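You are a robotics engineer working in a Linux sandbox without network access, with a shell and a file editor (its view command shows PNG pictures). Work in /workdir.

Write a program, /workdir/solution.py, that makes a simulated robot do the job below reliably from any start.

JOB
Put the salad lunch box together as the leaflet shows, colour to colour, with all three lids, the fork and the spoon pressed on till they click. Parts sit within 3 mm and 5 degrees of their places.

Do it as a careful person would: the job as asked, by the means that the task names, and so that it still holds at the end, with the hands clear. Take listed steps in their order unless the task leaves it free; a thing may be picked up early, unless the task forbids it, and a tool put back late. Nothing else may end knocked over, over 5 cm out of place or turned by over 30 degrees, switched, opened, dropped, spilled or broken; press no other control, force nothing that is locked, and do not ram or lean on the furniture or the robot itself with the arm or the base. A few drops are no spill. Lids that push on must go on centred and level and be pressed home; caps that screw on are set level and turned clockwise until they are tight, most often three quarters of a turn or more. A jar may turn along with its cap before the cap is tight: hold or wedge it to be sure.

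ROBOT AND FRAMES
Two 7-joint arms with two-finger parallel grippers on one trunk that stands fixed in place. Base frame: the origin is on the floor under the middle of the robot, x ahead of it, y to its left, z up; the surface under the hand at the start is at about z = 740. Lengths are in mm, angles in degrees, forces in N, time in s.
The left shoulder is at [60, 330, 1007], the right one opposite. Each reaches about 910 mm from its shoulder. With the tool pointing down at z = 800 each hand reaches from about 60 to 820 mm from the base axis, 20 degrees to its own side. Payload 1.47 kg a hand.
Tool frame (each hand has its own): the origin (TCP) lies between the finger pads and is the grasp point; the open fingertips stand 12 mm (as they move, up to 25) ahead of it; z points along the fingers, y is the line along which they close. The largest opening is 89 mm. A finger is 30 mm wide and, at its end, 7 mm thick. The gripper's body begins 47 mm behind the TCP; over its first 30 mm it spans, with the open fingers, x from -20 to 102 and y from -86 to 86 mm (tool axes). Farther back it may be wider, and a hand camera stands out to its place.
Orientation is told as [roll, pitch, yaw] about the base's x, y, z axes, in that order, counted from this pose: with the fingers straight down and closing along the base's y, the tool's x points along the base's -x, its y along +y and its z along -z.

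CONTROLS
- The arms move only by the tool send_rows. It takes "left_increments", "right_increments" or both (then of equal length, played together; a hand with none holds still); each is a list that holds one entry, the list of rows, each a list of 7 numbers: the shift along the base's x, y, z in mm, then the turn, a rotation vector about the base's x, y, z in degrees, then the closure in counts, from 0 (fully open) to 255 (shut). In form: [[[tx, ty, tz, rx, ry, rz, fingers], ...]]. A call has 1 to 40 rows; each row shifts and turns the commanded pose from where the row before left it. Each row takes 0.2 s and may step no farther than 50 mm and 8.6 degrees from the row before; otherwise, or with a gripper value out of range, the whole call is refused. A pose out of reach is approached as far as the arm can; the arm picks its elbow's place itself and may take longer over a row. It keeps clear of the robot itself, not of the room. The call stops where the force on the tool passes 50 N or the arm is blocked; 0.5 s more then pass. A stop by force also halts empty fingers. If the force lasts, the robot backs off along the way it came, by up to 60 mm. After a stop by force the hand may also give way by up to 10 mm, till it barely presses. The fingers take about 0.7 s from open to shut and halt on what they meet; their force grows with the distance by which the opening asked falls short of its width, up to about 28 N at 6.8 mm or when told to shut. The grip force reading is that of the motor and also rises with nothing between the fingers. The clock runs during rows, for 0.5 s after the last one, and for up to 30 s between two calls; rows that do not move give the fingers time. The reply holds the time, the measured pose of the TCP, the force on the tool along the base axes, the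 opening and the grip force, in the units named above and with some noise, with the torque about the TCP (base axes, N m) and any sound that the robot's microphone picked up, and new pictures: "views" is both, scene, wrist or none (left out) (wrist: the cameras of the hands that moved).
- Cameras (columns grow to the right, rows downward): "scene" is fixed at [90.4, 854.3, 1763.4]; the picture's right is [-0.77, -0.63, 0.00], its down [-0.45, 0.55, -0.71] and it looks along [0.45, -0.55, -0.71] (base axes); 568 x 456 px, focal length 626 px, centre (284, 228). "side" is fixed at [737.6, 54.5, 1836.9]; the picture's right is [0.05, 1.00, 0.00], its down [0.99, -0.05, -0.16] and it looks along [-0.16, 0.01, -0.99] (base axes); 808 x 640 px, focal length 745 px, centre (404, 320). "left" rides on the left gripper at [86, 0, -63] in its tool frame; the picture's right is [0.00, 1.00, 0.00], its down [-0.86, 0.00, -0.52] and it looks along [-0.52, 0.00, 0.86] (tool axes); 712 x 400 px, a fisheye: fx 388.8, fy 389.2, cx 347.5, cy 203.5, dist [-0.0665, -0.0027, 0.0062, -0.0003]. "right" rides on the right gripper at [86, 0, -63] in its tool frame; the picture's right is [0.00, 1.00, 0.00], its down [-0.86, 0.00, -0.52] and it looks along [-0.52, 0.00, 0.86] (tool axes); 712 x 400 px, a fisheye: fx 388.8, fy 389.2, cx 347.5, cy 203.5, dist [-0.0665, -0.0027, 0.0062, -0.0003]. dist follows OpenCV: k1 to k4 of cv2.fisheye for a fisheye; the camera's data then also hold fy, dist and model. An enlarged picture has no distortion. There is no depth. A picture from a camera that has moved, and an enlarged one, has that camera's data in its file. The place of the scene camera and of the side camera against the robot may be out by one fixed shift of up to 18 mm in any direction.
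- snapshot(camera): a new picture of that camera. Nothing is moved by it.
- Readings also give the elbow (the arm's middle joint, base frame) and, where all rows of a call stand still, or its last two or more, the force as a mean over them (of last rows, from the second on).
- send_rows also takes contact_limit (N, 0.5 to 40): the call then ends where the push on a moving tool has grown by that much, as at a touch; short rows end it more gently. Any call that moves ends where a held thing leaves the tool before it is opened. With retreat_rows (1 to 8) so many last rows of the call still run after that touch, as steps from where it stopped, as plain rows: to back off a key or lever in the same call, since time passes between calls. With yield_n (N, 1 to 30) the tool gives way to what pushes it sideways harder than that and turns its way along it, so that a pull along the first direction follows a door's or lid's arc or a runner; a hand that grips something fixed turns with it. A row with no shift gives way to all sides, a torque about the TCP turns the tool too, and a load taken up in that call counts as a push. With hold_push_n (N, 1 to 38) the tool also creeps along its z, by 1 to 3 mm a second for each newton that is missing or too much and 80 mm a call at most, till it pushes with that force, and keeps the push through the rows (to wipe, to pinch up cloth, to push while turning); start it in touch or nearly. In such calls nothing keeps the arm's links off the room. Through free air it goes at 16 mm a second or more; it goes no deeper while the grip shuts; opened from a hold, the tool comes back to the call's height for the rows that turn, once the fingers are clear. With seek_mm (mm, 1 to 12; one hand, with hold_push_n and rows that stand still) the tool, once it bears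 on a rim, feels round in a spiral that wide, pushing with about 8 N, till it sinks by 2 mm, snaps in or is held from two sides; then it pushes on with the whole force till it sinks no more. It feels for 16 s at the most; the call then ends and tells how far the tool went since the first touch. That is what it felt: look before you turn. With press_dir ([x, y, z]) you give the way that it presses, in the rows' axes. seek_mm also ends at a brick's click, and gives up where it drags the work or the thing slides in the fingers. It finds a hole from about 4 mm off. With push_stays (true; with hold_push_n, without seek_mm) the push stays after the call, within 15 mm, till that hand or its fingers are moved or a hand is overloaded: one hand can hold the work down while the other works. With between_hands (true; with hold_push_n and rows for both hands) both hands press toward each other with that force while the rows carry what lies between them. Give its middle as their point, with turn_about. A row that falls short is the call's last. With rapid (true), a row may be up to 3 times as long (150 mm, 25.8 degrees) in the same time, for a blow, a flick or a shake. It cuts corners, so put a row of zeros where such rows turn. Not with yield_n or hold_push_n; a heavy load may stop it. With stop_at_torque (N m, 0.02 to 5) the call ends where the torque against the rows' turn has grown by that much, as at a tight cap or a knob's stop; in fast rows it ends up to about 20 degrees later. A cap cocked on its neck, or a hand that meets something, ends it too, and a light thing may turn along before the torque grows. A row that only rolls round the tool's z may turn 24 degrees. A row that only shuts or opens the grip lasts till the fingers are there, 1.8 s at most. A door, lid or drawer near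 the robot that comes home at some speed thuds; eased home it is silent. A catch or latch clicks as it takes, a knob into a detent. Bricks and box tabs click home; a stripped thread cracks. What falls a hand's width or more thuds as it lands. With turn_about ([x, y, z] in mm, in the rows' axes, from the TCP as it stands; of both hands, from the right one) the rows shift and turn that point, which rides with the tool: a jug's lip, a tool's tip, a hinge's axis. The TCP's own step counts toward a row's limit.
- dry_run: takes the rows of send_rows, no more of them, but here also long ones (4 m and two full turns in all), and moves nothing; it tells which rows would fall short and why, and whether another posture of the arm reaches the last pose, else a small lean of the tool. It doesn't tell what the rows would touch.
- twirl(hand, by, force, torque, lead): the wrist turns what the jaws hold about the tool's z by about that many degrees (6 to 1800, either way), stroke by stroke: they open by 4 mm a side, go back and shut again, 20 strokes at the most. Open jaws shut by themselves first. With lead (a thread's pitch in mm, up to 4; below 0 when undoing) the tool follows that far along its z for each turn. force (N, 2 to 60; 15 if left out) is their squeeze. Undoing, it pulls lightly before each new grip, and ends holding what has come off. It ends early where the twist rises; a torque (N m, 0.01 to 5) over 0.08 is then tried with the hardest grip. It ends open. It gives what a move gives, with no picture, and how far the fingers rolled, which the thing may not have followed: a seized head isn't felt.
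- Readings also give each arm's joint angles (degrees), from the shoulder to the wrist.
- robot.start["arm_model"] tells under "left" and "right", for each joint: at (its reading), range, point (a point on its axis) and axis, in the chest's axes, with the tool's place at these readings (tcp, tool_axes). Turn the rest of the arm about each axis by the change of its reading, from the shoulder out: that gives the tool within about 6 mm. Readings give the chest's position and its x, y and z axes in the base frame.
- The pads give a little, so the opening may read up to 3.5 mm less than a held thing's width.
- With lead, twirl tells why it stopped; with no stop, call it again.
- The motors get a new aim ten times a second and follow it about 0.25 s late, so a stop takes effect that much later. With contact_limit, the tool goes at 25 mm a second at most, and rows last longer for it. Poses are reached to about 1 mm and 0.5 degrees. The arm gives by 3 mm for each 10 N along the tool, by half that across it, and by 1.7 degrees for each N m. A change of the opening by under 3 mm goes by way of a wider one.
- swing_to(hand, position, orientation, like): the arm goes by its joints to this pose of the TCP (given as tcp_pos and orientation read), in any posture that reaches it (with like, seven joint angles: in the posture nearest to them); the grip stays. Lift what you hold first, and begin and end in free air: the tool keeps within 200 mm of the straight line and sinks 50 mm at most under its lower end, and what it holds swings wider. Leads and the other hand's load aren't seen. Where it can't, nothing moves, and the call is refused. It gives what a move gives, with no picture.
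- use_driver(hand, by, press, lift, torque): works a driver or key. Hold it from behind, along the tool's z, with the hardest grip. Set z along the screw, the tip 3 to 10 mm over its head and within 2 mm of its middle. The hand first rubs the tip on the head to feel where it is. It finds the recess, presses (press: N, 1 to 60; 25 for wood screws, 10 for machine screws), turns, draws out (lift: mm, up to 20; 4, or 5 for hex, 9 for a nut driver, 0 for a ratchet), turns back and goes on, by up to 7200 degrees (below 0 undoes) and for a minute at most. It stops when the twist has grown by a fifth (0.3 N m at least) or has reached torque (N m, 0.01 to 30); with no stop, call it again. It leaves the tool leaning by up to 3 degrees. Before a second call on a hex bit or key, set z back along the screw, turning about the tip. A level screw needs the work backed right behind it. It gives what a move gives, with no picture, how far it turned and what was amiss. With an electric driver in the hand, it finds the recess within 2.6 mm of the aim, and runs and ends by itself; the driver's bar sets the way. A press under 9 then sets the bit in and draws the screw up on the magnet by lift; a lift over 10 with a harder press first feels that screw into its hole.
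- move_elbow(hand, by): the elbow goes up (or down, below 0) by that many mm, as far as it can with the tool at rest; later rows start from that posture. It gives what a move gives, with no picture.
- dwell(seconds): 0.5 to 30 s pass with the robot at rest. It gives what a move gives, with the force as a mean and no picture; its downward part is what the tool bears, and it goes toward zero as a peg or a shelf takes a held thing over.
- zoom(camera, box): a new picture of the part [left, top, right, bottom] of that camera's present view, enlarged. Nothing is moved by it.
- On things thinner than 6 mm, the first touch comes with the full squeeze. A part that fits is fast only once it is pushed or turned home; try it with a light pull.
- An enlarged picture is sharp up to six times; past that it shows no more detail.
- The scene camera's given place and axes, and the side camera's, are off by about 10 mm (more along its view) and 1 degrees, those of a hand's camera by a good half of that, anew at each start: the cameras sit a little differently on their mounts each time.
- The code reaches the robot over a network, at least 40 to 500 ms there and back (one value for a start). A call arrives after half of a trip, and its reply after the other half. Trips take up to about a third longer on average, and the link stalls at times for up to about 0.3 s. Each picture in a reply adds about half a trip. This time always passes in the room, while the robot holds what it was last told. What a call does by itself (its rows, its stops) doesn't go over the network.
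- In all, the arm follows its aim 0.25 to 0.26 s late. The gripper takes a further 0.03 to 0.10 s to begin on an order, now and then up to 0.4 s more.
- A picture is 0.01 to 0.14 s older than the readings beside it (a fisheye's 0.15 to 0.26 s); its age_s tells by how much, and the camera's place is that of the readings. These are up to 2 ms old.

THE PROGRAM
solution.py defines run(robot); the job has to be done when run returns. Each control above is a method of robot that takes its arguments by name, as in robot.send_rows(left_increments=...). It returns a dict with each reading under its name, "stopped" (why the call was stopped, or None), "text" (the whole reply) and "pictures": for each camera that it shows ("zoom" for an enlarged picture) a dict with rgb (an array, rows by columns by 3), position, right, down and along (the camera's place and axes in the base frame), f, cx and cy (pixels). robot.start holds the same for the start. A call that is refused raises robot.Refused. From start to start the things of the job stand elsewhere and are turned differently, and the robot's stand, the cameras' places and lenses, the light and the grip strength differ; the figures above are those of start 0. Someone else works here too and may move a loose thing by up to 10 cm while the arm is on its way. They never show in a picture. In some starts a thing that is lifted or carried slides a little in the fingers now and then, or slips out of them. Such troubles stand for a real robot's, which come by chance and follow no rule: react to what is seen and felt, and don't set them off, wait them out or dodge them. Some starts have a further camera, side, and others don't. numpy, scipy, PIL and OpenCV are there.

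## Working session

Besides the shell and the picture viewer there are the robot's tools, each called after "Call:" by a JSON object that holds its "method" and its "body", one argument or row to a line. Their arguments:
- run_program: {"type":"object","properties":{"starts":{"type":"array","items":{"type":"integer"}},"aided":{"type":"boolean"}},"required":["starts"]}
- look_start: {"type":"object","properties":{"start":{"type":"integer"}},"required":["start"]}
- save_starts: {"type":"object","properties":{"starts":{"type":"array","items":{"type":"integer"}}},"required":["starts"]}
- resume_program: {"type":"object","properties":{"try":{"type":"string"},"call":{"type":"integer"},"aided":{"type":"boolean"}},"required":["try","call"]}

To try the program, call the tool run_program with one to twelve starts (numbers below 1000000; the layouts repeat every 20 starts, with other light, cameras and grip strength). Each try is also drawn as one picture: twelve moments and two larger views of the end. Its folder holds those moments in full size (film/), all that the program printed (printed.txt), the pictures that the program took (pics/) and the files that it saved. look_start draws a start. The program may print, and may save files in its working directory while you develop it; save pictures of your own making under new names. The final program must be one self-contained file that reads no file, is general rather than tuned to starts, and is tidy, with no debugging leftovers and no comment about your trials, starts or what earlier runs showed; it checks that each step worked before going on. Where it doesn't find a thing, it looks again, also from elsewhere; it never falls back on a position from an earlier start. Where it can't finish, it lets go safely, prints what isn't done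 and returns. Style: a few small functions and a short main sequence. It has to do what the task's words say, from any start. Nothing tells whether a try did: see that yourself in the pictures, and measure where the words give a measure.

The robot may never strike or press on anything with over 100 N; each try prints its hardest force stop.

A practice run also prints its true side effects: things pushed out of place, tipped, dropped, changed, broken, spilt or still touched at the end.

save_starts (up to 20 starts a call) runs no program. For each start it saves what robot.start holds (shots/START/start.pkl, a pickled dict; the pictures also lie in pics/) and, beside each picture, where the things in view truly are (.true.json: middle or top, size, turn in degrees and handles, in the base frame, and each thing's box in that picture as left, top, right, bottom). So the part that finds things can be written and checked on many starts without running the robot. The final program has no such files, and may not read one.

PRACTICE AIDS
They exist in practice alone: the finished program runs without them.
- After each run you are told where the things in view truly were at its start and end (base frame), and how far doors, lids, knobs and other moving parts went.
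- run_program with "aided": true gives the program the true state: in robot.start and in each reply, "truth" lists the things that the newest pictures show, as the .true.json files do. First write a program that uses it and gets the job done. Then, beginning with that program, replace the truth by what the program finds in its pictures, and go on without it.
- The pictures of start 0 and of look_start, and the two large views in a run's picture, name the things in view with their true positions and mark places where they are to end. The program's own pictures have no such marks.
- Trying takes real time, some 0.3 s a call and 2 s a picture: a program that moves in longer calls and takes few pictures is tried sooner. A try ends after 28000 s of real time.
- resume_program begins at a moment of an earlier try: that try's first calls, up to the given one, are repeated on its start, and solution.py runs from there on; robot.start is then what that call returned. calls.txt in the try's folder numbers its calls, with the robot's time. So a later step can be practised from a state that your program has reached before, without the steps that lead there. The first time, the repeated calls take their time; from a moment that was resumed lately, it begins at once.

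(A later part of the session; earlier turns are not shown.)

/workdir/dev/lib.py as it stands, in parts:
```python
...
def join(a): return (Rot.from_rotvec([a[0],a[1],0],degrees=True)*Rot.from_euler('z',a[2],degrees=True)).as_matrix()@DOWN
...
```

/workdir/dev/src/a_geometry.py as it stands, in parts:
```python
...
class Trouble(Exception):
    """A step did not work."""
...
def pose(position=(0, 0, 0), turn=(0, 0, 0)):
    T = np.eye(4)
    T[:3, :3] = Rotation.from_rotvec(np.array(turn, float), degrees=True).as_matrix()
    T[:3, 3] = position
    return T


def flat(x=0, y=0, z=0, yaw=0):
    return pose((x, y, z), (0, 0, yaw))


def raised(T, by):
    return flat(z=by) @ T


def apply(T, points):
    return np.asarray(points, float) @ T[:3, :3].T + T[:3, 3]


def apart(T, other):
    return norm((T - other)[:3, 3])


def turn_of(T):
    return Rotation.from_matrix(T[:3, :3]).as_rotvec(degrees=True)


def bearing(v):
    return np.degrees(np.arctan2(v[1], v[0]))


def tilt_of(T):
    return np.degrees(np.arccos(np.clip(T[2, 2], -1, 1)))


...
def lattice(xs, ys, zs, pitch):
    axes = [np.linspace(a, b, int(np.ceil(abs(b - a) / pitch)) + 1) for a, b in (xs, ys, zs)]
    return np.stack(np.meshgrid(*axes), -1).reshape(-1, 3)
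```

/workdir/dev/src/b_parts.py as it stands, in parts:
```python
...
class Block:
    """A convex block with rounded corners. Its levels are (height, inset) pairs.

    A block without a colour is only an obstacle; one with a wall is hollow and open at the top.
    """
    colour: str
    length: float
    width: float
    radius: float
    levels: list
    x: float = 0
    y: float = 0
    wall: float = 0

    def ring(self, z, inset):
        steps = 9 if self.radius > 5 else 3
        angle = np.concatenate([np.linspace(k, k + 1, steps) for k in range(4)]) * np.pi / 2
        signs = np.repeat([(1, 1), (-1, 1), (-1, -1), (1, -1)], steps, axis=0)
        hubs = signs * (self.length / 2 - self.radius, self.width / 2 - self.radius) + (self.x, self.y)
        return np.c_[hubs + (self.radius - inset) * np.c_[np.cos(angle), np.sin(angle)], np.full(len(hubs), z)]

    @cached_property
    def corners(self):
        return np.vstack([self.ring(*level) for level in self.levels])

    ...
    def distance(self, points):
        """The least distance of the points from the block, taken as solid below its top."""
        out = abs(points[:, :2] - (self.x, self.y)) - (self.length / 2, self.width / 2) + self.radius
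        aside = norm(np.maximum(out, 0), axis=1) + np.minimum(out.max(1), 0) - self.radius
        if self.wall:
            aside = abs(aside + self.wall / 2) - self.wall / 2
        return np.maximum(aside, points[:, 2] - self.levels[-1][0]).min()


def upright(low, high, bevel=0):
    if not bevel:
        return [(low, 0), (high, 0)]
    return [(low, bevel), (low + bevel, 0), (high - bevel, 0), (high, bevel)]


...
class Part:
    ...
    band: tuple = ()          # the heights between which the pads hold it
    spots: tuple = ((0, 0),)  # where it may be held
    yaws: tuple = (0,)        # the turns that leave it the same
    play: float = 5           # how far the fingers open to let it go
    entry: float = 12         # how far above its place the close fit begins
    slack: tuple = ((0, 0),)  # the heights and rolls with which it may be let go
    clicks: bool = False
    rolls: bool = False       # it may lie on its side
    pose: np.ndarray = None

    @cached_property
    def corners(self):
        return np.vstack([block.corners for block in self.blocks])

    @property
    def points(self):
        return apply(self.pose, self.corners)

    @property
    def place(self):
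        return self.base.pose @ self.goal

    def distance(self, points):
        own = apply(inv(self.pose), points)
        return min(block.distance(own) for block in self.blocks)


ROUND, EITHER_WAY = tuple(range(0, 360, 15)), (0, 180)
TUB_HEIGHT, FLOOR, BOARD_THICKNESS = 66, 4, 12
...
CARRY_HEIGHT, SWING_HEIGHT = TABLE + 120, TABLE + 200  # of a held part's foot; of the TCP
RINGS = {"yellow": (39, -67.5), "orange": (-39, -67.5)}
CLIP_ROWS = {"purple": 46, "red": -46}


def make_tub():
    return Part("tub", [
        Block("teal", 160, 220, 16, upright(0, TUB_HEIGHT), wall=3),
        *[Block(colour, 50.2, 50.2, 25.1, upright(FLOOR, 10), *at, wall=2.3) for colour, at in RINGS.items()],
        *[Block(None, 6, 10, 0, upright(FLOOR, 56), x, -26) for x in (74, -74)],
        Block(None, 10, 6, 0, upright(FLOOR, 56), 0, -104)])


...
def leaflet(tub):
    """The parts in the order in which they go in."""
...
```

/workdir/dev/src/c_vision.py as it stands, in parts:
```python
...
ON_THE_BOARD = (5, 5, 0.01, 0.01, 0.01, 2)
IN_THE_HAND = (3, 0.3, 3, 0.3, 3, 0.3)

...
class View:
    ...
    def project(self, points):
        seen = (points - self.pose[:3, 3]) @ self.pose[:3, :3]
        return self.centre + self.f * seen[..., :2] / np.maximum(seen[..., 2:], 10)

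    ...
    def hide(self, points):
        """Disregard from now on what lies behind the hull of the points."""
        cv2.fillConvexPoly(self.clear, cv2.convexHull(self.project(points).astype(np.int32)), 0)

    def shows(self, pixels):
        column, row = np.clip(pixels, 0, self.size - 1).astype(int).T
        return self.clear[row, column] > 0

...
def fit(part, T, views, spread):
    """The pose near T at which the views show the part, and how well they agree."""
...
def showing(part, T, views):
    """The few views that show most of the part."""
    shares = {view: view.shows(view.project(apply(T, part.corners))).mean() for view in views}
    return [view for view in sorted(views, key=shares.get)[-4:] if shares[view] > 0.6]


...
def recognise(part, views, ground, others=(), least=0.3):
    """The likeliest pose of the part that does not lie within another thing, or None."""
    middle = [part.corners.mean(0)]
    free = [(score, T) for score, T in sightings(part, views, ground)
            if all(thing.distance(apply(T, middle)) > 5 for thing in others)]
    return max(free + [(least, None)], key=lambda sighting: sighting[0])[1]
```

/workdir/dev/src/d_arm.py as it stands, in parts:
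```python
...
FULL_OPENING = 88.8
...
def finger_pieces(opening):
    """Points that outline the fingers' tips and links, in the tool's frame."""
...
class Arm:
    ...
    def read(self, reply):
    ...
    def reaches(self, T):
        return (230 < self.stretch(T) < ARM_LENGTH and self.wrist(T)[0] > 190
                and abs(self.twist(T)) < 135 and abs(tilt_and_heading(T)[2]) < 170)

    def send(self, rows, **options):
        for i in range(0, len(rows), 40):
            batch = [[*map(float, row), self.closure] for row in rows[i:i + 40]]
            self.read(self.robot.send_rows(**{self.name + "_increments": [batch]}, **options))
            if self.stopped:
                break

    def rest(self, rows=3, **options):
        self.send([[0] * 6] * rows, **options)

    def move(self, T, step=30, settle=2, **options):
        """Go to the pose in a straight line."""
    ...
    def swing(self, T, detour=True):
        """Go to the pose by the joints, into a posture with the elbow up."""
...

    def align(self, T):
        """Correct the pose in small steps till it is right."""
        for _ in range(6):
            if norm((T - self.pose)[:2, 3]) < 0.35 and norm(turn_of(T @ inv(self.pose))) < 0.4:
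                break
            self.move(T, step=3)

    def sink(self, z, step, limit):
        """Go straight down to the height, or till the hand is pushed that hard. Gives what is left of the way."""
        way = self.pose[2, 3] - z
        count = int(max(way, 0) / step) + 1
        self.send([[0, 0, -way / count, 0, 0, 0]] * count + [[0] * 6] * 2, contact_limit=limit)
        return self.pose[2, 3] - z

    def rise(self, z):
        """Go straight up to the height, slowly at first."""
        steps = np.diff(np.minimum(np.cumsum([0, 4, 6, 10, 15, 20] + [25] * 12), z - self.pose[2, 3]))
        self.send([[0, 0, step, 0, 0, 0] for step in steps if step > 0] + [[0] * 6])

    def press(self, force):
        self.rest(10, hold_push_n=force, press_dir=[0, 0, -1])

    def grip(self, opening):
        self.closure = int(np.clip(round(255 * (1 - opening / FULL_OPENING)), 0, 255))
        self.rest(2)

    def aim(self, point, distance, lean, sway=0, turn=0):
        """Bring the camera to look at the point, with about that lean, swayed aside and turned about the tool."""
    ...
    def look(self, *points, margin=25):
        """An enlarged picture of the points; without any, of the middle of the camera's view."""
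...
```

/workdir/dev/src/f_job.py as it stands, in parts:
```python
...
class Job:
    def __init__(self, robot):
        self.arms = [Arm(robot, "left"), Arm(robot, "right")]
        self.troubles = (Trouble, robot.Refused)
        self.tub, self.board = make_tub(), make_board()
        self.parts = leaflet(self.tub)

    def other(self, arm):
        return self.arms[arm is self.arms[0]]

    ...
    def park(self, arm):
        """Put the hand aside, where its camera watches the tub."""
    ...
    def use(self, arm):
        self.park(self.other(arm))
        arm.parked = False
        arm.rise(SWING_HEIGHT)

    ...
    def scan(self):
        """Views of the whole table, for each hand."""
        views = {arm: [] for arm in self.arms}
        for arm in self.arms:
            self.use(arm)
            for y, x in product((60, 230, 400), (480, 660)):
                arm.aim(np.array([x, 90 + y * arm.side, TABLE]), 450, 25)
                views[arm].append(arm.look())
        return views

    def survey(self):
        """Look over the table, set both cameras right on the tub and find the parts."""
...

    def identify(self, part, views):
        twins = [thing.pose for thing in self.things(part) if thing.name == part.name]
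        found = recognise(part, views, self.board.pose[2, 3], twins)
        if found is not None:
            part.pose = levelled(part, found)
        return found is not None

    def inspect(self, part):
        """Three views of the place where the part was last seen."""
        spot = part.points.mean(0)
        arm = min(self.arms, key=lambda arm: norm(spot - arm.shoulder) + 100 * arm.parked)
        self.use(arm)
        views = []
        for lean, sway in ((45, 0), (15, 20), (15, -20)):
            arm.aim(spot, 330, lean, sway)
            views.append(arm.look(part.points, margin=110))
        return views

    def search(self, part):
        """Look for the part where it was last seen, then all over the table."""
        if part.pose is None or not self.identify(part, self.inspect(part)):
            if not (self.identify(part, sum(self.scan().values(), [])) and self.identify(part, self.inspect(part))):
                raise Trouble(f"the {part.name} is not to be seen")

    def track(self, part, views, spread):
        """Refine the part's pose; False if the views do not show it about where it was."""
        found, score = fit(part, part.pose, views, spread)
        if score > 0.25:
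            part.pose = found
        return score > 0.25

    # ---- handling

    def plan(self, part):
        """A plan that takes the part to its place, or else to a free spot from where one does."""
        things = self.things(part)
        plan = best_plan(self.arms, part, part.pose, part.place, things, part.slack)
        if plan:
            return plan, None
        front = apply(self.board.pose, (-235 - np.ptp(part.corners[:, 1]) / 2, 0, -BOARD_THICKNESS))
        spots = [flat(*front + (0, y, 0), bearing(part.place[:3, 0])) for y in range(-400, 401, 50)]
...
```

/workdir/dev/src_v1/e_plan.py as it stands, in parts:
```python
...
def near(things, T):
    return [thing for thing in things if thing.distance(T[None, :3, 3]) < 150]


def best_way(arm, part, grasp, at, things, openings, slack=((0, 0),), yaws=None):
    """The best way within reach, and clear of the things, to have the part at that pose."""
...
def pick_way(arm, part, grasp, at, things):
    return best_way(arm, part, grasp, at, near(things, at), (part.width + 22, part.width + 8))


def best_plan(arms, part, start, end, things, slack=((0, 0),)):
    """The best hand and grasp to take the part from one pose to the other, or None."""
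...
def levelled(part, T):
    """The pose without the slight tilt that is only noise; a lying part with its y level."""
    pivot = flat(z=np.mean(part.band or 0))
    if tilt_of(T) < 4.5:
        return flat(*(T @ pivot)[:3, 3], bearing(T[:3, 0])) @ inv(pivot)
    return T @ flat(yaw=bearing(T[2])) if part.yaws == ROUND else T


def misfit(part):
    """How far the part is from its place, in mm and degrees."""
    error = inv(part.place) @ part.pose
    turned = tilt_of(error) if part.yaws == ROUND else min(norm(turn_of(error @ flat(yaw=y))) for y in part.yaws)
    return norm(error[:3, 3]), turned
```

```bash
cd /workdir/dev; python3 - <<'EOF'
p='/workdir/dev/src/b_parts.py'; s=open(p).read()
s=s.replace('''    wall: float = 0
''','''    wall: float = 0
    roomy: bool = False
''').replace("one with a wall is hollow and open at the top.","one with a wall is open at the top; a hand may enter a roomy one.").replace("        if self.wall:\n","        if self.roomy:\n").replace("upright(0, TUB_HEIGHT), wall=3)","upright(0, TUB_HEIGHT), wall=3, roomy=True)")
s=s.replace('''    pose: np.ndarray = None
''','''    pose: np.ndarray = None
    clicked: bool = False
''')
s=s.replace('''CLIP_ROWS = {"purple": 46, "red": -46}
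''','''CLIP_ROWS = {"purple": 46, "red": -46}
TOUCH = Part("spot for the shut fingers", [], band=(0, 3), yaws=ROUND, play=0)
''')
open(p,'w').write(s)
p='/workdir/dev/src/c_vision.py'; s=open(p).read()
s=s.replace("view.shows(view.project(apply(T, part.corners))).mean()","view.shows(view.project(apply(T, part.blocks[0].corners))).mean()")
s=s.replace('''that does not lie within another thing, or None."""
    middle = [part.corners.mean(0)]
''','''that is not one of the other things, or None."""
    top = [(0, 0, part.corners[:, 2].max())]
''').replace("apply(T, middle)) > 5","apply(T, top)) > 2.5")
s=s.replace("IN_THE_HAND = ","WHERE_IT_LAY = (4, 4, 0.3, 0.3, 0.3, 3)\nIN_ITS_PLACE = (3, 3, 3, 2, 2, 2)\nIN_THE_HAND = ")
open(p,'w').write(s)
p='/workdir/dev/src/e_plan.py'; s=open(p).read()
s=s.replace("if tilt_of(T) < 4.5:","if tilt_of(T) < (4.5 if np.ptp(part.corners[:, 1]) > 35 else 12):")
a=s.index('def misfit(')
s=s[:a]+'''def misfit(part):
    """How far the part is beside and above its place, and by how many degrees it is turned."""
    error = inv(part.place) @ part.pose
    turned = tilt_of(error) if part.yaws == ROUND else min(norm(turn_of(error @ flat(yaw=y))) for y in part.yaws)
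    return norm(error[:2, 3]), error[2, 3], turned

'''
open(p,'w').write(s)

p='/workdir/dev/src/f_job.py'; s=open(p).read()
s=s.replace("product((60, 230, 400), (480, 660))","product((80, 260, 440), (480, 660))").replace("[x, 90 + y * arm.side","[x, 50 + y * arm.side")
s=s.replace("        self.parts = leaflet(self.tub)\n","        self.parts, self.done = leaflet(self.tub), []\n")
a=s.index('    def identify(')
s=s[:a]+'''    def identify(self, part, views):
        alike = [thing for thing in self.things(part) if thing.blocks[0].colour == part.blocks[0].colour]
        found = recognise(part, views, self.board.pose[2, 3], alike)
        if found is not None:
            part.pose = levelled(part, found)
        return found is not None

    def track(self, part, views, spread, least=0.25):
        """Refine the part's pose; False if the views do not show it about where it was."""
        found, score = fit(part, part.pose, views, spread)
        if score > least:
            for rider in self.done if part is self.tub else ():
                rider.pose = found @ inv(part.pose) @ rider.pose
            part.pose = found
        return score > least

    def inspect(self, part, distance=330, sway=20, margin=110):
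        """Three views of the place where the part is thought to be."""
        spot = part.points.mean(0)
        arm = min(self.arms, key=lambda arm: norm(spot - arm.shoulder) + 150 * arm.parked)
        self.use(arm)
        views = []
        for stance in ((30 + 0.75 * sway, 0), (30 - 0.75 * sway, sway), (30 - 0.75 * sway, -sway)):
            arm.aim(spot, distance, *stance)
            views.append(arm.look(part.points, margin=margin))
        return views

    def search(self, part):
        """Look for the part where it was last seen, then all over the table."""
        if part.pose is None or not self.identify(part, self.inspect(part)):
            if not (self.identify(part, sum(self.scan().values(), [])) and self.identify(part, self.inspect(part))):
                raise Trouble(f"the {part.name} is not to be seen")

    def locate_in_place(self, part):
        """Measure the part against its base; False if it is not about at its place."""
        part.pose = part.place
        views = self.inspect(part, distance=280, sway=14, margin=70)
        if not self.track(part, views, IN_ITS_PLACE, least=0.3):
            return False
        part.pose = levelled(part, part.pose)
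        self.track(part.base, views, ON_THE_BOARD)
        return True

    # ---- handling

    def plan(self, part):
        """A plan that takes the part to its place, or else to a free spot from where one does."""
        things = self.things(part)
        plan = best_plan(self.arms, part, part.pose, part.place, things, part.slack)
        if plan:
            return plan, None
        front = apply(self.board.pose, (-235 - np.ptp(part.corners[:, 1]) / 2, 0, -BOARD_THICKNESS))
        spots = [flat(*front + (0, y, 0), bearing(part.place[:3, 0])) for y in range(-400, 401, 50)]
        footprint = lattice(*zip(part.corners.min(0), part.corners.max(0) * (1, 1, 0)), 15)
        for spot in sorted(spots, key=lambda spot: apart(spot, part.pose)):
            if (all(thing.distance(apply(spot, footprint)) > 20 for thing in things if thing is not self.board)
                    and best_plan(self.arms, part, spot, part.place, things, part.slack)):
                plan = best_plan(self.arms, part, part.pose, spot, things)
                if plan:
                    return plan, spot
        raise Trouble(f"there is no way to take the {part.name}")

    def hover(self, arm, T):
        """Bring the hand high above the pose."""
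        self.use(arm)
        above = [raised(T, z - T[2, 3]) for z in range(SWING_HEIGHT, CARRY_HEIGHT + 19, -10)]
        arm.swing(next((T for T in above if arm.reaches(T)), above[-1]))

    def pick(self, part, plan):
        """Take the part up. Gives the tool's pose in the part's frame."""
        arm = plan.arm
        self.hover(arm, part.pose @ plan.pick.offset @ plan.grasp)
        arm.grip(FULL_OPENING)
        self.check_lies(part, arm)
        way = pick_way(arm, part, plan.grasp, part.pose, self.things(part)) or plan.pick
        part.pose = part.pose @ way.offset
        arm.grip(way.opening)
        arm.move(raised(part.pose @ plan.grasp, CARRY_HEIGHT - part.pose[2, 3]))
        arm.move(raised(part.pose @ plan.grasp, 30), step=5, contact_limit=5)
        self.check_lies(part, arm)
        T = part.pose @ plan.grasp
        arm.align(raised(T, 28), within=0.8)
        arm.move(T, step=3, contact_limit=4)
        if arm.pose[2, 3] > T[2, 3] + 3:
            raise Trouble(f"the hand met something above the {part.name}")
        arm.grip(0)
        self.check_hold(part, arm)
        grasp = plan.grasp @ pose((inv(T) @ arm.pose)[:3, 3] * (1, 0, 1))
        arm.rise(arm.pose[2, 3] + CARRY_HEIGHT - part.points[:, 2].min())
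        self.check_hold(part, arm)
        return grasp

    def check_lies(self, part, arm):
        if arm.stopped or not self.track(part, [arm.look(part.points)], WHERE_IT_LAY):
            raise Trouble(f"the {part.name} is no longer where it was")

    def check_hold(self, part, arm):
        if not arm.holds(part):
            raise Trouble(f"the {part.name} is not in the hand")

    def carry(self, part, arm, grasp, to):
        """Bring the held part over that pose."""
        T = raised(to, CARRY_HEIGHT - to[2, 3]) @ grasp
        arm.move(T, settle=4)
        if not arm.stopped and (apart(T, arm.pose) > 15 or norm(turn_of(T @ inv(arm.pose))) > 4):
            arm.rise(SWING_HEIGHT)
            arm.swing(raised(T, 20))
            arm.move(T, settle=4)
        part.pose = arm.pose @ inv(grasp)
        if not arm.holds(part):
            part.pose[2, 3] = self.board.pose[2, 3]
        self.check_hold(part, arm)

    def let_go(self, part, arm):
        arm.grip(max(part.width, arm.opening) + part.play)
        arm.rise(SWING_HEIGHT)

    def set_down(self, part, arm, grasp, spot):
        self.carry(part, arm, grasp, spot)
        arm.move(raised(spot, 15) @ grasp, step=5, contact_limit=4)
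        if not arm.stopped:
            arm.align(raised(spot, 15) @ grasp)
            arm.sink((spot @ grasp)[2, 3] - 2, 2, 3)
        part.pose = spot

    def measure_held(self, part, arm):
        """Look at the held part and its base with both hands. Gives the tool's pose in the part's frame."""
        views = [eye.look(part.points, part.base.points) for eye in (arm, self.other(arm))]
        if not self.track(part, views, IN_THE_HAND):
            raise Trouble(f"the {part.name} has shifted in the hand")
        for piece in finger_pieces(arm.opening):
            views[1].hide(apply(arm.pose, piece))
        for view in views:
            view.hide(apply(part.pose, part.blocks[0].corners))
        if not self.track(part.base, views, ON_THE_BOARD):
            raise Trouble(f"the {part.base.name} is no longer where it was")
        return inv(part.pose) @ arm.pose

    def insert(self, part, plan, grasp):
        """Lower the held part into its place; if it catches, lift it, measure anew and try again."""
        arm, way = plan.arm, plan.put
        for _ in range(5):
            self.carry(part, arm, grasp, part.place @ way.offset)
            grasp = self.measure_held(part, arm)
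            way = best_way(arm, part, grasp, part.place, near(self.things(part), part.place), [way.opening],
                           part.slack, [bearing(way.offset[:3, 0])]) or way
            T = part.place @ way.offset @ grasp
            arm.move(raised(T, CARRY_HEIGHT - part.place[2, 3]), step=10)
            arm.move(raised(T, part.entry + 3), step=5, contact_limit=4)
            if not arm.stopped:
                arm.align(raised(T, part.entry + 3))
                part.pose = arm.pose @ inv(grasp)
                self.check_hold(part, arm)
                fit(part, part.pose, [arm.look(part.points)], IN_THE_HAND)
                if arm.sink(T[2, 3] - 1, 2, 5) < 4.5:
                    return
            arm.rise(T[2, 3] + CARRY_HEIGHT - part.place[2, 3])
        raise Trouble(f"the {part.name} does not go in")

    def transfer(self, part):
        """Take the part to its place, or a stage nearer (then False). If that fails, put it back."""
        plan, spot = self.plan(part)
        arm, clicks = plan.arm, plan.arm.clicks
        try:
            grasp = self.pick(part, plan)
            origin = part.pose
            if spot is not None:
                self.set_down(part, arm, grasp, spot @ plan.put.offset)
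                return False
            try:
                self.insert(part, plan, grasp)
            except self.troubles:
                if arm.holds(part):
                    self.set_down(part, arm, inv(part.pose) @ arm.pose, origin)
                raise
            if part.clicks and arm.clicks == clicks:
                arm.press(12)
            return True
        finally:
            self.let_go(part, arm)
            part.clicked = arm.clicks > clicks

    def push_home(self, part):
        """With the shut fingers on its top, press the part till it clicks, or slide it to its place."""
        top = flat(*apply(part.pose, (*part.spots[0], part.band[1])))
        plan = best_plan(self.arms, TOUCH, top, top, self.things(part))
        if plan is None:
            raise Trouble(f"there is no room to press the {part.name}")
        arm, clicks, T = plan.arm, plan.arm.clicks, top @ plan.put.offset @ plan.grasp
        self.hover(arm, T)
        arm.grip(0)
        arm.move(raised(T, 8), step=5, contact_limit=5)
        arm.sink(T[2, 3] - 5, 1, 2)
        if part.clicks:
            arm.press(20)
        else:
            arm.press(3, (part.place - part.pose)[:2, 3])
        arm.rise(SWING_HEIGHT)
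        part.clicked |= arm.clicks > clicks

    def secure(self, part):
        """Check a part that was let go at its place, and push it home if need be. Tells whether it is."""
        for pushes in range(4):
            if not self.locate_in_place(part):
                return False
            aside, above, turned = misfit(part)
            print("MISFIT", part.name, np.round([aside, above, turned], 1), part.clicked)
            if aside < 2.3 and above < 1.5 and turned < 4 and (part.clicked or not part.clicks or pushes > 1):
                return True
            if aside > 10 or turned > 15 or part.rolls or pushes == 3:
                return False
            self.push_home(part)

    def install(self, part):
        for _ in range(8):
            try:
                self.search(part)
                if self.transfer(part) and self.secure(part):
                    self.done.append(part)
                    return
            except self.troubles as trouble:
                print(trouble)
        raise Trouble(f"the {part.name} is not in its place")


def run(robot):
    job = Job(robot)
    try:
        job.survey()
        for part in job.parts:
            job.install(part)
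    except job.troubles as trouble:
        print(f"Stopped: {trouble}. Not done:", ", ".join(part.name for part in job.parts if part not in job.done))
    for arm in job.arms:
        job.park(arm)
'''
open(p,'w').write(s)

p='/workdir/dev/src/d_arm.py'; s=open(p).read()
s=s.replace('''    def align(self, T):''','''    def align(self, T, within=0.35):''').replace("[:2, 3]) < 0.35 and norm(turn_of(T @ inv(self.pose))) < 0.4","[:2, 3]) < within and norm(turn_of(T @ inv(self.pose))) < 1.5 * within")
s=s.replace('''    def press(self, force):
        self.rest(10, hold_push_n=force, press_dir=[0, 0, -1])
''','''    def press(self, force, slide=(0, 0)):
        """Press down with that force, and slide that far meanwhile."""
        rows = [[0] * 6] * 5 + [[slide[0] / 5, slide[1] / 5, 0, 0, 0, 0]] * 5 + [[0] * 6] * 2
        self.send(rows, hold_push_n=force, press_dir=[0, 0, -1])

    def holds(self, part):
        return self.closure == 255 and max(part.width - 4, 1.2) < self.opening < part.width + 3
''').replace('''    def rest(self, rows=3, **options):
        self.send([[0] * 6] * rows, **options)

''','').replace("self.rest(2)","self.send([[0] * 6] * 2)")
open(p,'w').write(s)
EOF
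echo "import sys; sys.path.insert(0,'/workdir/dev')
from wrap import main as run" > /workdir/solution.py
```

```text
(no output)
```

Call:
{"method": "run_program", "body": {
  "starts": [2,6,39,25,29,31],
  "aided": true
}}

```text
start 2: the program ran to its end; ended at 1168 s after 745 calls; force stops 0; side effects: none; picture: runs/014_start2/film.png
truly, at the start (base frame, mm): freezer pack middle [702.0, 282.0, 761.0], turned 0.0 degrees; freezer pack middle [702.0, 364.0, 761.0], turned 0.0 degrees; drain grid middle [539.0, 474.0, 765.0], turned -19.0 degrees; long divider middle [679.0, -50.0, 778.0], turned -90.0 degrees; short divider middle [667.0, 477.0, 778.0], turned 0.0 degrees; dressing pot middle [710.0, 432.0, 774.0], turned -167.0 degrees; crouton pot middle [428.0, 159.0, 762.0], turned -81.0 degrees; dressing lid middle [388.0, 43.0, 747.0], turned -38.0 degrees; crouton lid middle [484.0, 293.0, 759.0], turned 159.0 degrees; lunch box lid middle [623.0, -281.0, 767.0], turned 146.0 degrees; lunch fork middle [479.0, 149.0, 764.0], turned -90.0 degrees; lunch spoon middle [479.0, -31.0, 764.0], turned -90.0 degrees; lunch board middle [617.0, 112.0, 759.0], turned -90.0 degrees; lunch tub middle [677.0, 112.0, 785.0], turned -90.0 degrees
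truly, at the end (base frame, mm): freezer pack middle [712.0, 154.0, 765.0], turned -89.0 degrees; freezer pack middle [644.0, 153.0, 765.0], turned -90.0 degrees; drain grid middle [679.0, 155.0, 787.0], turned -89.0 degrees; long divider middle [678.0, 83.0, 782.0], turned -90.0 degrees; short divider middle [679.0, 45.0, 782.0], turned -179.0 degrees; dressing pot middle [639.0, 44.0, 778.0], turned 135.0 degrees; crouton pot middle [719.0, 45.0, 778.0], turned -99.0 degrees; dressing lid middle [639.0, 44.0, 797.0], turned -42.0 degrees; crouton lid middle [719.0, 45.0, 797.0], turned 122.0 degrees; lunch box lid middle [624.0, -281.0, 767.0], turned 147.0 degrees; lunch fork middle [479.0, 149.0, 764.0], turned -90.0 degrees; lunch spoon middle [479.0, -31.0, 764.0], turned -90.0 degrees; red striped towel middle [605.0, 732.0, 759.0], its own corners [[580.0, 819.0, 753.0], [514.0, 699.0, 741.0], [592.0, 623.0, 742.0], [779.0, 771.0, 742.0]], 31% lying open; green napkin middle [350.0, 783.0, 760.0], its own corners [[371.0, 768.0, 740.0], [333.0, 662.0, 741.0], [396.0, 743.0, 751.0], [332.0, 927.0, 741.0]], 18% lying open

start 6: the program ran to its end; ended at 1136 s after 751 calls; force stops 0; side effects: none; picture: runs/014_start6/film.png
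truly, at the start (base frame, mm): freezer pack middle [752.0, 282.0, 761.0], turned 0.0 degrees; freezer pack middle [752.0, 364.0, 761.0], turned 0.0 degrees; drain grid middle [592.0, 479.0, 765.0], turned 69.0 degrees; long divider middle [729.0, -53.0, 778.0], turned -90.0 degrees; short divider middle [717.0, 477.0, 778.0], turned 0.0 degrees; dressing pot middle [484.0, 293.0, 768.0], turned 68.0 degrees; crouton pot middle [444.0, 193.0, 762.0], turned 7.0 degrees; dressing lid middle [592.0, 97.0, 759.0], turned -90.0 degrees; crouton lid middle [592.0, 12.0, 759.0], turned -90.0 degrees; lunch box lid middle [707.0, -224.0, 767.0], turned 68.0 degrees; lunch fork middle [529.0, 149.0, 764.0], turned -90.0 degrees; lunch spoon middle [529.0, -31.0, 764.0], turned -90.0 degrees; lunch board middle [667.0, 112.0, 759.0], turned -90.0 degrees; lunch tub middle [727.0, 112.0, 785.0], turned -90.0 degrees
truly, at the end (base frame, mm): freezer pack middle [760.0, 153.0, 765.0], turned -90.0 degrees; freezer pack middle [695.0, 154.0, 765.0], turned -90.0 degrees; drain grid middle [727.0, 156.0, 787.0], turned -90.0 degrees; long divider middle [728.0, 84.0, 782.0], turned -90.0 degrees; short divider middle [728.0, 46.0, 782.0], turned 180.0 degrees; dressing pot middle [688.0, 45.0, 778.0], turned 22.0 degrees; crouton pot middle [768.0, 45.0, 778.0], turned -22.0 degrees; dressing lid middle [688.0, 45.0, 797.0], turned -110.0 degrees; crouton lid middle [768.0, 45.0, 797.0], turned -104.0 degrees; lunch box lid middle [412.0, -239.0, 755.0], turned -90.0 degrees; lunch fork middle [529.0, 149.0, 764.0], turned -90.0 degrees; lunch spoon middle [529.0, -31.0, 764.0], turned -90.0 degrees; red striped towel middle [655.0, 731.0, 759.0], its own corners [[630.0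, 819.0, 753.0], [564.0, 699.0, 741.0], [642.0, 623.0, 742.0], [829.0, 771.0, 742.0]], 31% lying open; green napkin middle [400.0, 783.0, 760.0], its own corners [[421.0, 768.0, 740.0], [383.0, 662.0, 741.0], [446.0, 743.0, 751.0], [382.0, 927.0, 741.0]], 18% lying open

start 39: the program ran to its end; ended at 383 s after 208 calls; force stops 0; side effects: none; picture: runs/014_start39/film.png
truly, at the start (base frame, mm): freezer pack middle [634.0, 215.0, 761.0], turned -179.0 degrees; freezer pack middle [671.0, 299.0, 761.0], turned -161.0 degrees; drain grid middle [477.0, 395.0, 765.0], turned 70.0 degrees; long divider middle [679.0, -100.0, 778.0], turned -90.0 degrees; short divider middle [667.0, 427.0, 778.0], turned 0.0 degrees; dressing pot middle [401.0, 206.0, 761.0], turned -84.0 degrees; crouton pot middle [540.0, 77.0, 774.0], turned -32.0 degrees; dressing lid middle [401.0, 133.0, 747.0], turned 162.0 degrees; crouton lid middle [406.0, -81.0, 747.0], turned -67.0 degrees; lunch box lid middle [598.0, -326.0, 767.0], turned 162.0 degrees; lunch fork middle [479.0, 99.0, 764.0], turned -90.0 degrees; lunch spoon middle [479.0, -81.0, 764.0], turned -90.0 degrees; lunch board middle [617.0, 62.0, 759.0], turned -90.0 degrees; lunch tub middle [677.0, 62.0, 785.0], turned -90.0 degrees
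truly, at the end (base frame, mm): freezer pack middle [634.0, 215.0, 761.0], turned -179.0 degrees; freezer pack middle [711.0, 103.0, 765.0], turned 90.0 degrees; drain grid middle [477.0, 395.0, 765.0], turned 70.0 degrees; long divider middle [679.0, -100.0, 778.0], turned -90.0 degrees; short divider middle [667.0, 427.0, 778.0], turned 0.0 degrees; dressing pot middle [401.0, 206.0, 761.0], turned -84.0 degrees; crouton pot middle [540.0, 77.0, 774.0], turned -32.0 degrees; dressing lid middle [401.0, 133.0, 747.0], turned 162.0 degrees; crouton lid middle [406.0, -81.0, 747.0], turned -67.0 degrees; lunch box lid middle [598.0, -326.0, 767.0], turned 162.0 degrees; lunch fork middle [479.0, 99.0, 764.0], turned -90.0 degrees; lunch spoon middle [479.0, -81.0, 764.0], turned -90.0 degrees; red striped towel middle [605.0, 682.0, 759.0], its own corners [[580.0, 769.0, 753.0], [514.0, 649.0, 741.0], [592.0, 573.0, 742.0], [778.0, 721.0, 742.0]], 31% lying open; green napkin middle [350.0, 733.0, 760.0], its own corners [[371.0, 718.0, 740.0], [333.0, 612.0, 741.0], [396.0, 693.0, 751.0], [332.0, 877.0, 741.0]], 18% lying open

start 25: the program ran to its end; ended at 382 s after 207 calls; force stops 0; side effects: none; picture: runs/014_start25/film.png
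truly, at the start (base frame, mm): freezer pack middle [702.0, 132.0, 761.0], turned 0.0 degrees; freezer pack middle [736.0, 249.0, 761.0], turned 78.0 degrees; drain grid middle [488.0, 284.0, 765.0], turned -49.0 degrees; long divider middle [679.0, -200.0, 778.0], turned -90.0 degrees; short divider middle [667.0, 327.0, 778.0], turned 0.0 degrees; dressing pot middle [545.0, -134.0, 774.0], turned 112.0 degrees; crouton pot middle [551.0, 72.0, 774.0], turned 7.0 degrees; dressing lid middle [417.0, -155.0, 747.0], turned -178.0 degrees; crouton lid middle [390.0, 51.0, 747.0], turned 109.0 degrees; lunch box lid middle [641.0, -444.0, 767.0], turned 170.0 degrees; lunch fork middle [479.0, -1.0, 764.0], turned -90.0 degrees; lunch spoon middle [479.0, -181.0, 764.0], turned -90.0 degrees; lunch board middle [617.0, -38.0, 759.0], turned -90.0 degrees; lunch tub middle [677.0, -38.0, 785.0], turned -90.0 degrees
truly, at the end (base frame, mm): freezer pack middle [710.0, 3.0, 765.0], turned -90.0 degrees; freezer pack middle [736.0, 249.0, 761.0], turned 78.0 degrees; drain grid middle [488.0, 284.0, 765.0], turned -49.0 degrees; long divider middle [679.0, -200.0, 778.0], turned -90.0 degrees; short divider middle [667.0, 327.0, 778.0], turned 0.0 degrees; dressing pot middle [545.0, -134.0, 774.0], turned 112.0 degrees; crouton pot middle [551.0, 72.0, 774.0], turned 7.0 degrees; dressing lid middle [417.0, -155.0, 747.0], turned -178.0 degrees; crouton lid middle [390.0, 51.0, 747.0], turned 109.0 degrees; lunch box lid middle [641.0, -444.0, 767.0], turned 170.0 degrees; lunch fork middle [479.0, -1.0, 764.0], turned -90.0 degrees; lunch spoon middle [479.0, -181.0, 764.0], turned -90.0 degrees; red striped towel middle [605.0, 582.0, 759.0], its own corners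 [[580.0, 669.0, 753.0], [514.0, 549.0, 741.0], [592.0, 473.0, 742.0], [778.0, 621.0, 742.0]], 31% lying open; green napkin middle [350.0, 633.0, 760.0], its own corners [[371.0, 618.0, 740.0], [333.0, 512.0, 741.0], [396.0, 593.0, 751.0], [332.0, 777.0, 741.0]], 18% lying open

start 29: the program ran to its end; ended at 1237 s after 902 calls; force stops 0; side effects: none; picture: runs/014_start29/film.png
truly, at the start (base frame, mm): freezer pack middle [752.0, 182.0, 761.0], turned 0.0 degrees; freezer pack middle [752.0, 264.0, 761.0], turned 0.0 degrees; drain grid middle [526.0, 324.0, 765.0], turned -10.0 degrees; long divider middle [729.0, -150.0, 778.0], turned -90.0 degrees; short divider middle [717.0, 377.0, 778.0], turned 0.0 degrees; dressing pot middle [660.0, 323.0, 774.0], turned 177.0 degrees; crouton pot middle [724.0, -208.0, 774.0], turned -60.0 degrees; dressing lid middle [478.0, 184.0, 753.0], turned 163.0 degrees; crouton lid middle [435.0, -39.0, 747.0], turned 140.0 degrees; lunch box lid middle [697.0, -390.0, 767.0], turned 12.0 degrees; lunch fork middle [529.0, 49.0, 764.0], turned -90.0 degrees; lunch spoon middle [529.0, -131.0, 764.0], turned -90.0 degrees
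truly, at the end (base frame, mm): freezer pack middle [694.0, 52.0, 765.0], turned -90.0 degrees; freezer pack middle [761.0, 52.0, 765.0], turned -90.0 degrees; drain grid middle [727.0, 53.0, 787.0], turned -90.0 degrees; long divider middle [727.0, -18.0, 782.0], turned -90.0 degrees; short divider middle [753.0, 381.0, 753.0], turned 2.0 degrees; dressing pot middle [690.0, -57.0, 778.0], turned 145.0 degrees; crouton pot middle [768.0, -56.0, 778.0], turned -36.0 degrees; dressing lid middle [690.0, -57.0, 797.0], turned 137.0 degrees; crouton lid middle [768.0, -56.0, 797.0], turned 153.0 degrees; lunch box lid middle [697.0, -390.0, 767.0], turned 12.0 degrees; lunch fork middle [529.0, 49.0, 764.0], turned -90.0 degrees; lunch spoon middle [529.0, -131.0, 764.0], turned -90.0 degrees; red striped towel middle [655.0, 631.0, 759.0], its own corners [[630.0, 719.0, 753.0], [564.0, 599.0, 741.0], [642.0, 523.0, 742.0], [828.0, 671.0, 742.0]], 31% lying open; green napkin middle [400.0, 683.0, 760.0], its own corners [[421.0, 668.0, 740.0], [383.0, 562.0, 741.0], [446.0, 643.0, 751.0], [382.0, 827.0, 741.0]], 18% lying open

start 31: the program ran to its end; ended at 356 s after 208 calls; force stops 0; side effects: none; picture: runs/014_start31/film.png
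truly, at the start (base frame, mm): freezer pack middle [490.0, 229.0, 759.0], turned -9.0 degrees; freezer pack middle [764.0, 302.0, 761.0], turned -92.0 degrees; drain grid middle [554.0, 343.0, 765.0], turned -94.0 degrees; long divider middle [729.0, -150.0, 778.0], turned -90.0 degrees; short divider middle [717.0, 377.0, 778.0], turned 0.0 degrees; dressing pot middle [634.0, 188.0, 774.0], turned -65.0 degrees; crouton pot middle [596.0, -221.0, 774.0], turned 123.0 degrees; dressing lid middle [460.0, -198.0, 747.0], turned -29.0 degrees; crouton lid middle [439.0, -42.0, 747.0], turned 93.0 degrees; lunch box lid middle [727.0, -393.0, 767.0], turned -80.0 degrees; lunch fork middle [529.0, 49.0, 764.0], turned -90.0 degrees; lunch spoon middle [529.0, -131.0, 764.0], turned -90.0 degrees; lunch board middle [667.0, 12.0, 759.0], turned -90.0 degrees; lunch tub middle [727.0, 12.0, 785.0], turned -90.0 degrees
truly, at the end (base frame, mm): freezer pack middle [761.0, 53.0, 765.0], turned -90.0 degrees; freezer pack middle [764.0, 302.0, 761.0], turned -92.0 degrees; drain grid middle [554.0, 343.0, 765.0], turned -94.0 degrees; long divider middle [729.0, -150.0, 778.0], turned -90.0 degrees; short divider middle [717.0, 377.0, 778.0], turned 0.0 degrees; dressing pot middle [634.0, 188.0, 774.0], turned -65.0 degrees; crouton pot middle [596.0, -221.0, 774.0], turned 123.0 degrees; dressing lid middle [460.0, -198.0, 747.0], turned -29.0 degrees; crouton lid middle [439.0, -42.0, 747.0], turned 93.0 degrees; lunch box lid middle [727.0, -393.0, 767.0], turned -80.0 degrees; lunch fork middle [529.0, 49.0, 764.0], turned -90.0 degrees; lunch spoon middle [529.0, -131.0, 764.0], turned -90.0 degrees; red striped towel middle [655.0, 631.0, 759.0], its own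 corners [[630.0, 719.0, 753.0], [564.0, 599.0, 741.0], [642.0, 523.0, 742.0], [828.0, 671.0, 742.0]], 31% lying open; green napkin middle [400.0, 683.0, 760.0], its own corners [[421.0, 668.0, 740.0], [383.0, 562.0, 741.0], [446.0, 643.0, 751.0], [382.0, 827.0, 741.0]], 18% lying open
```

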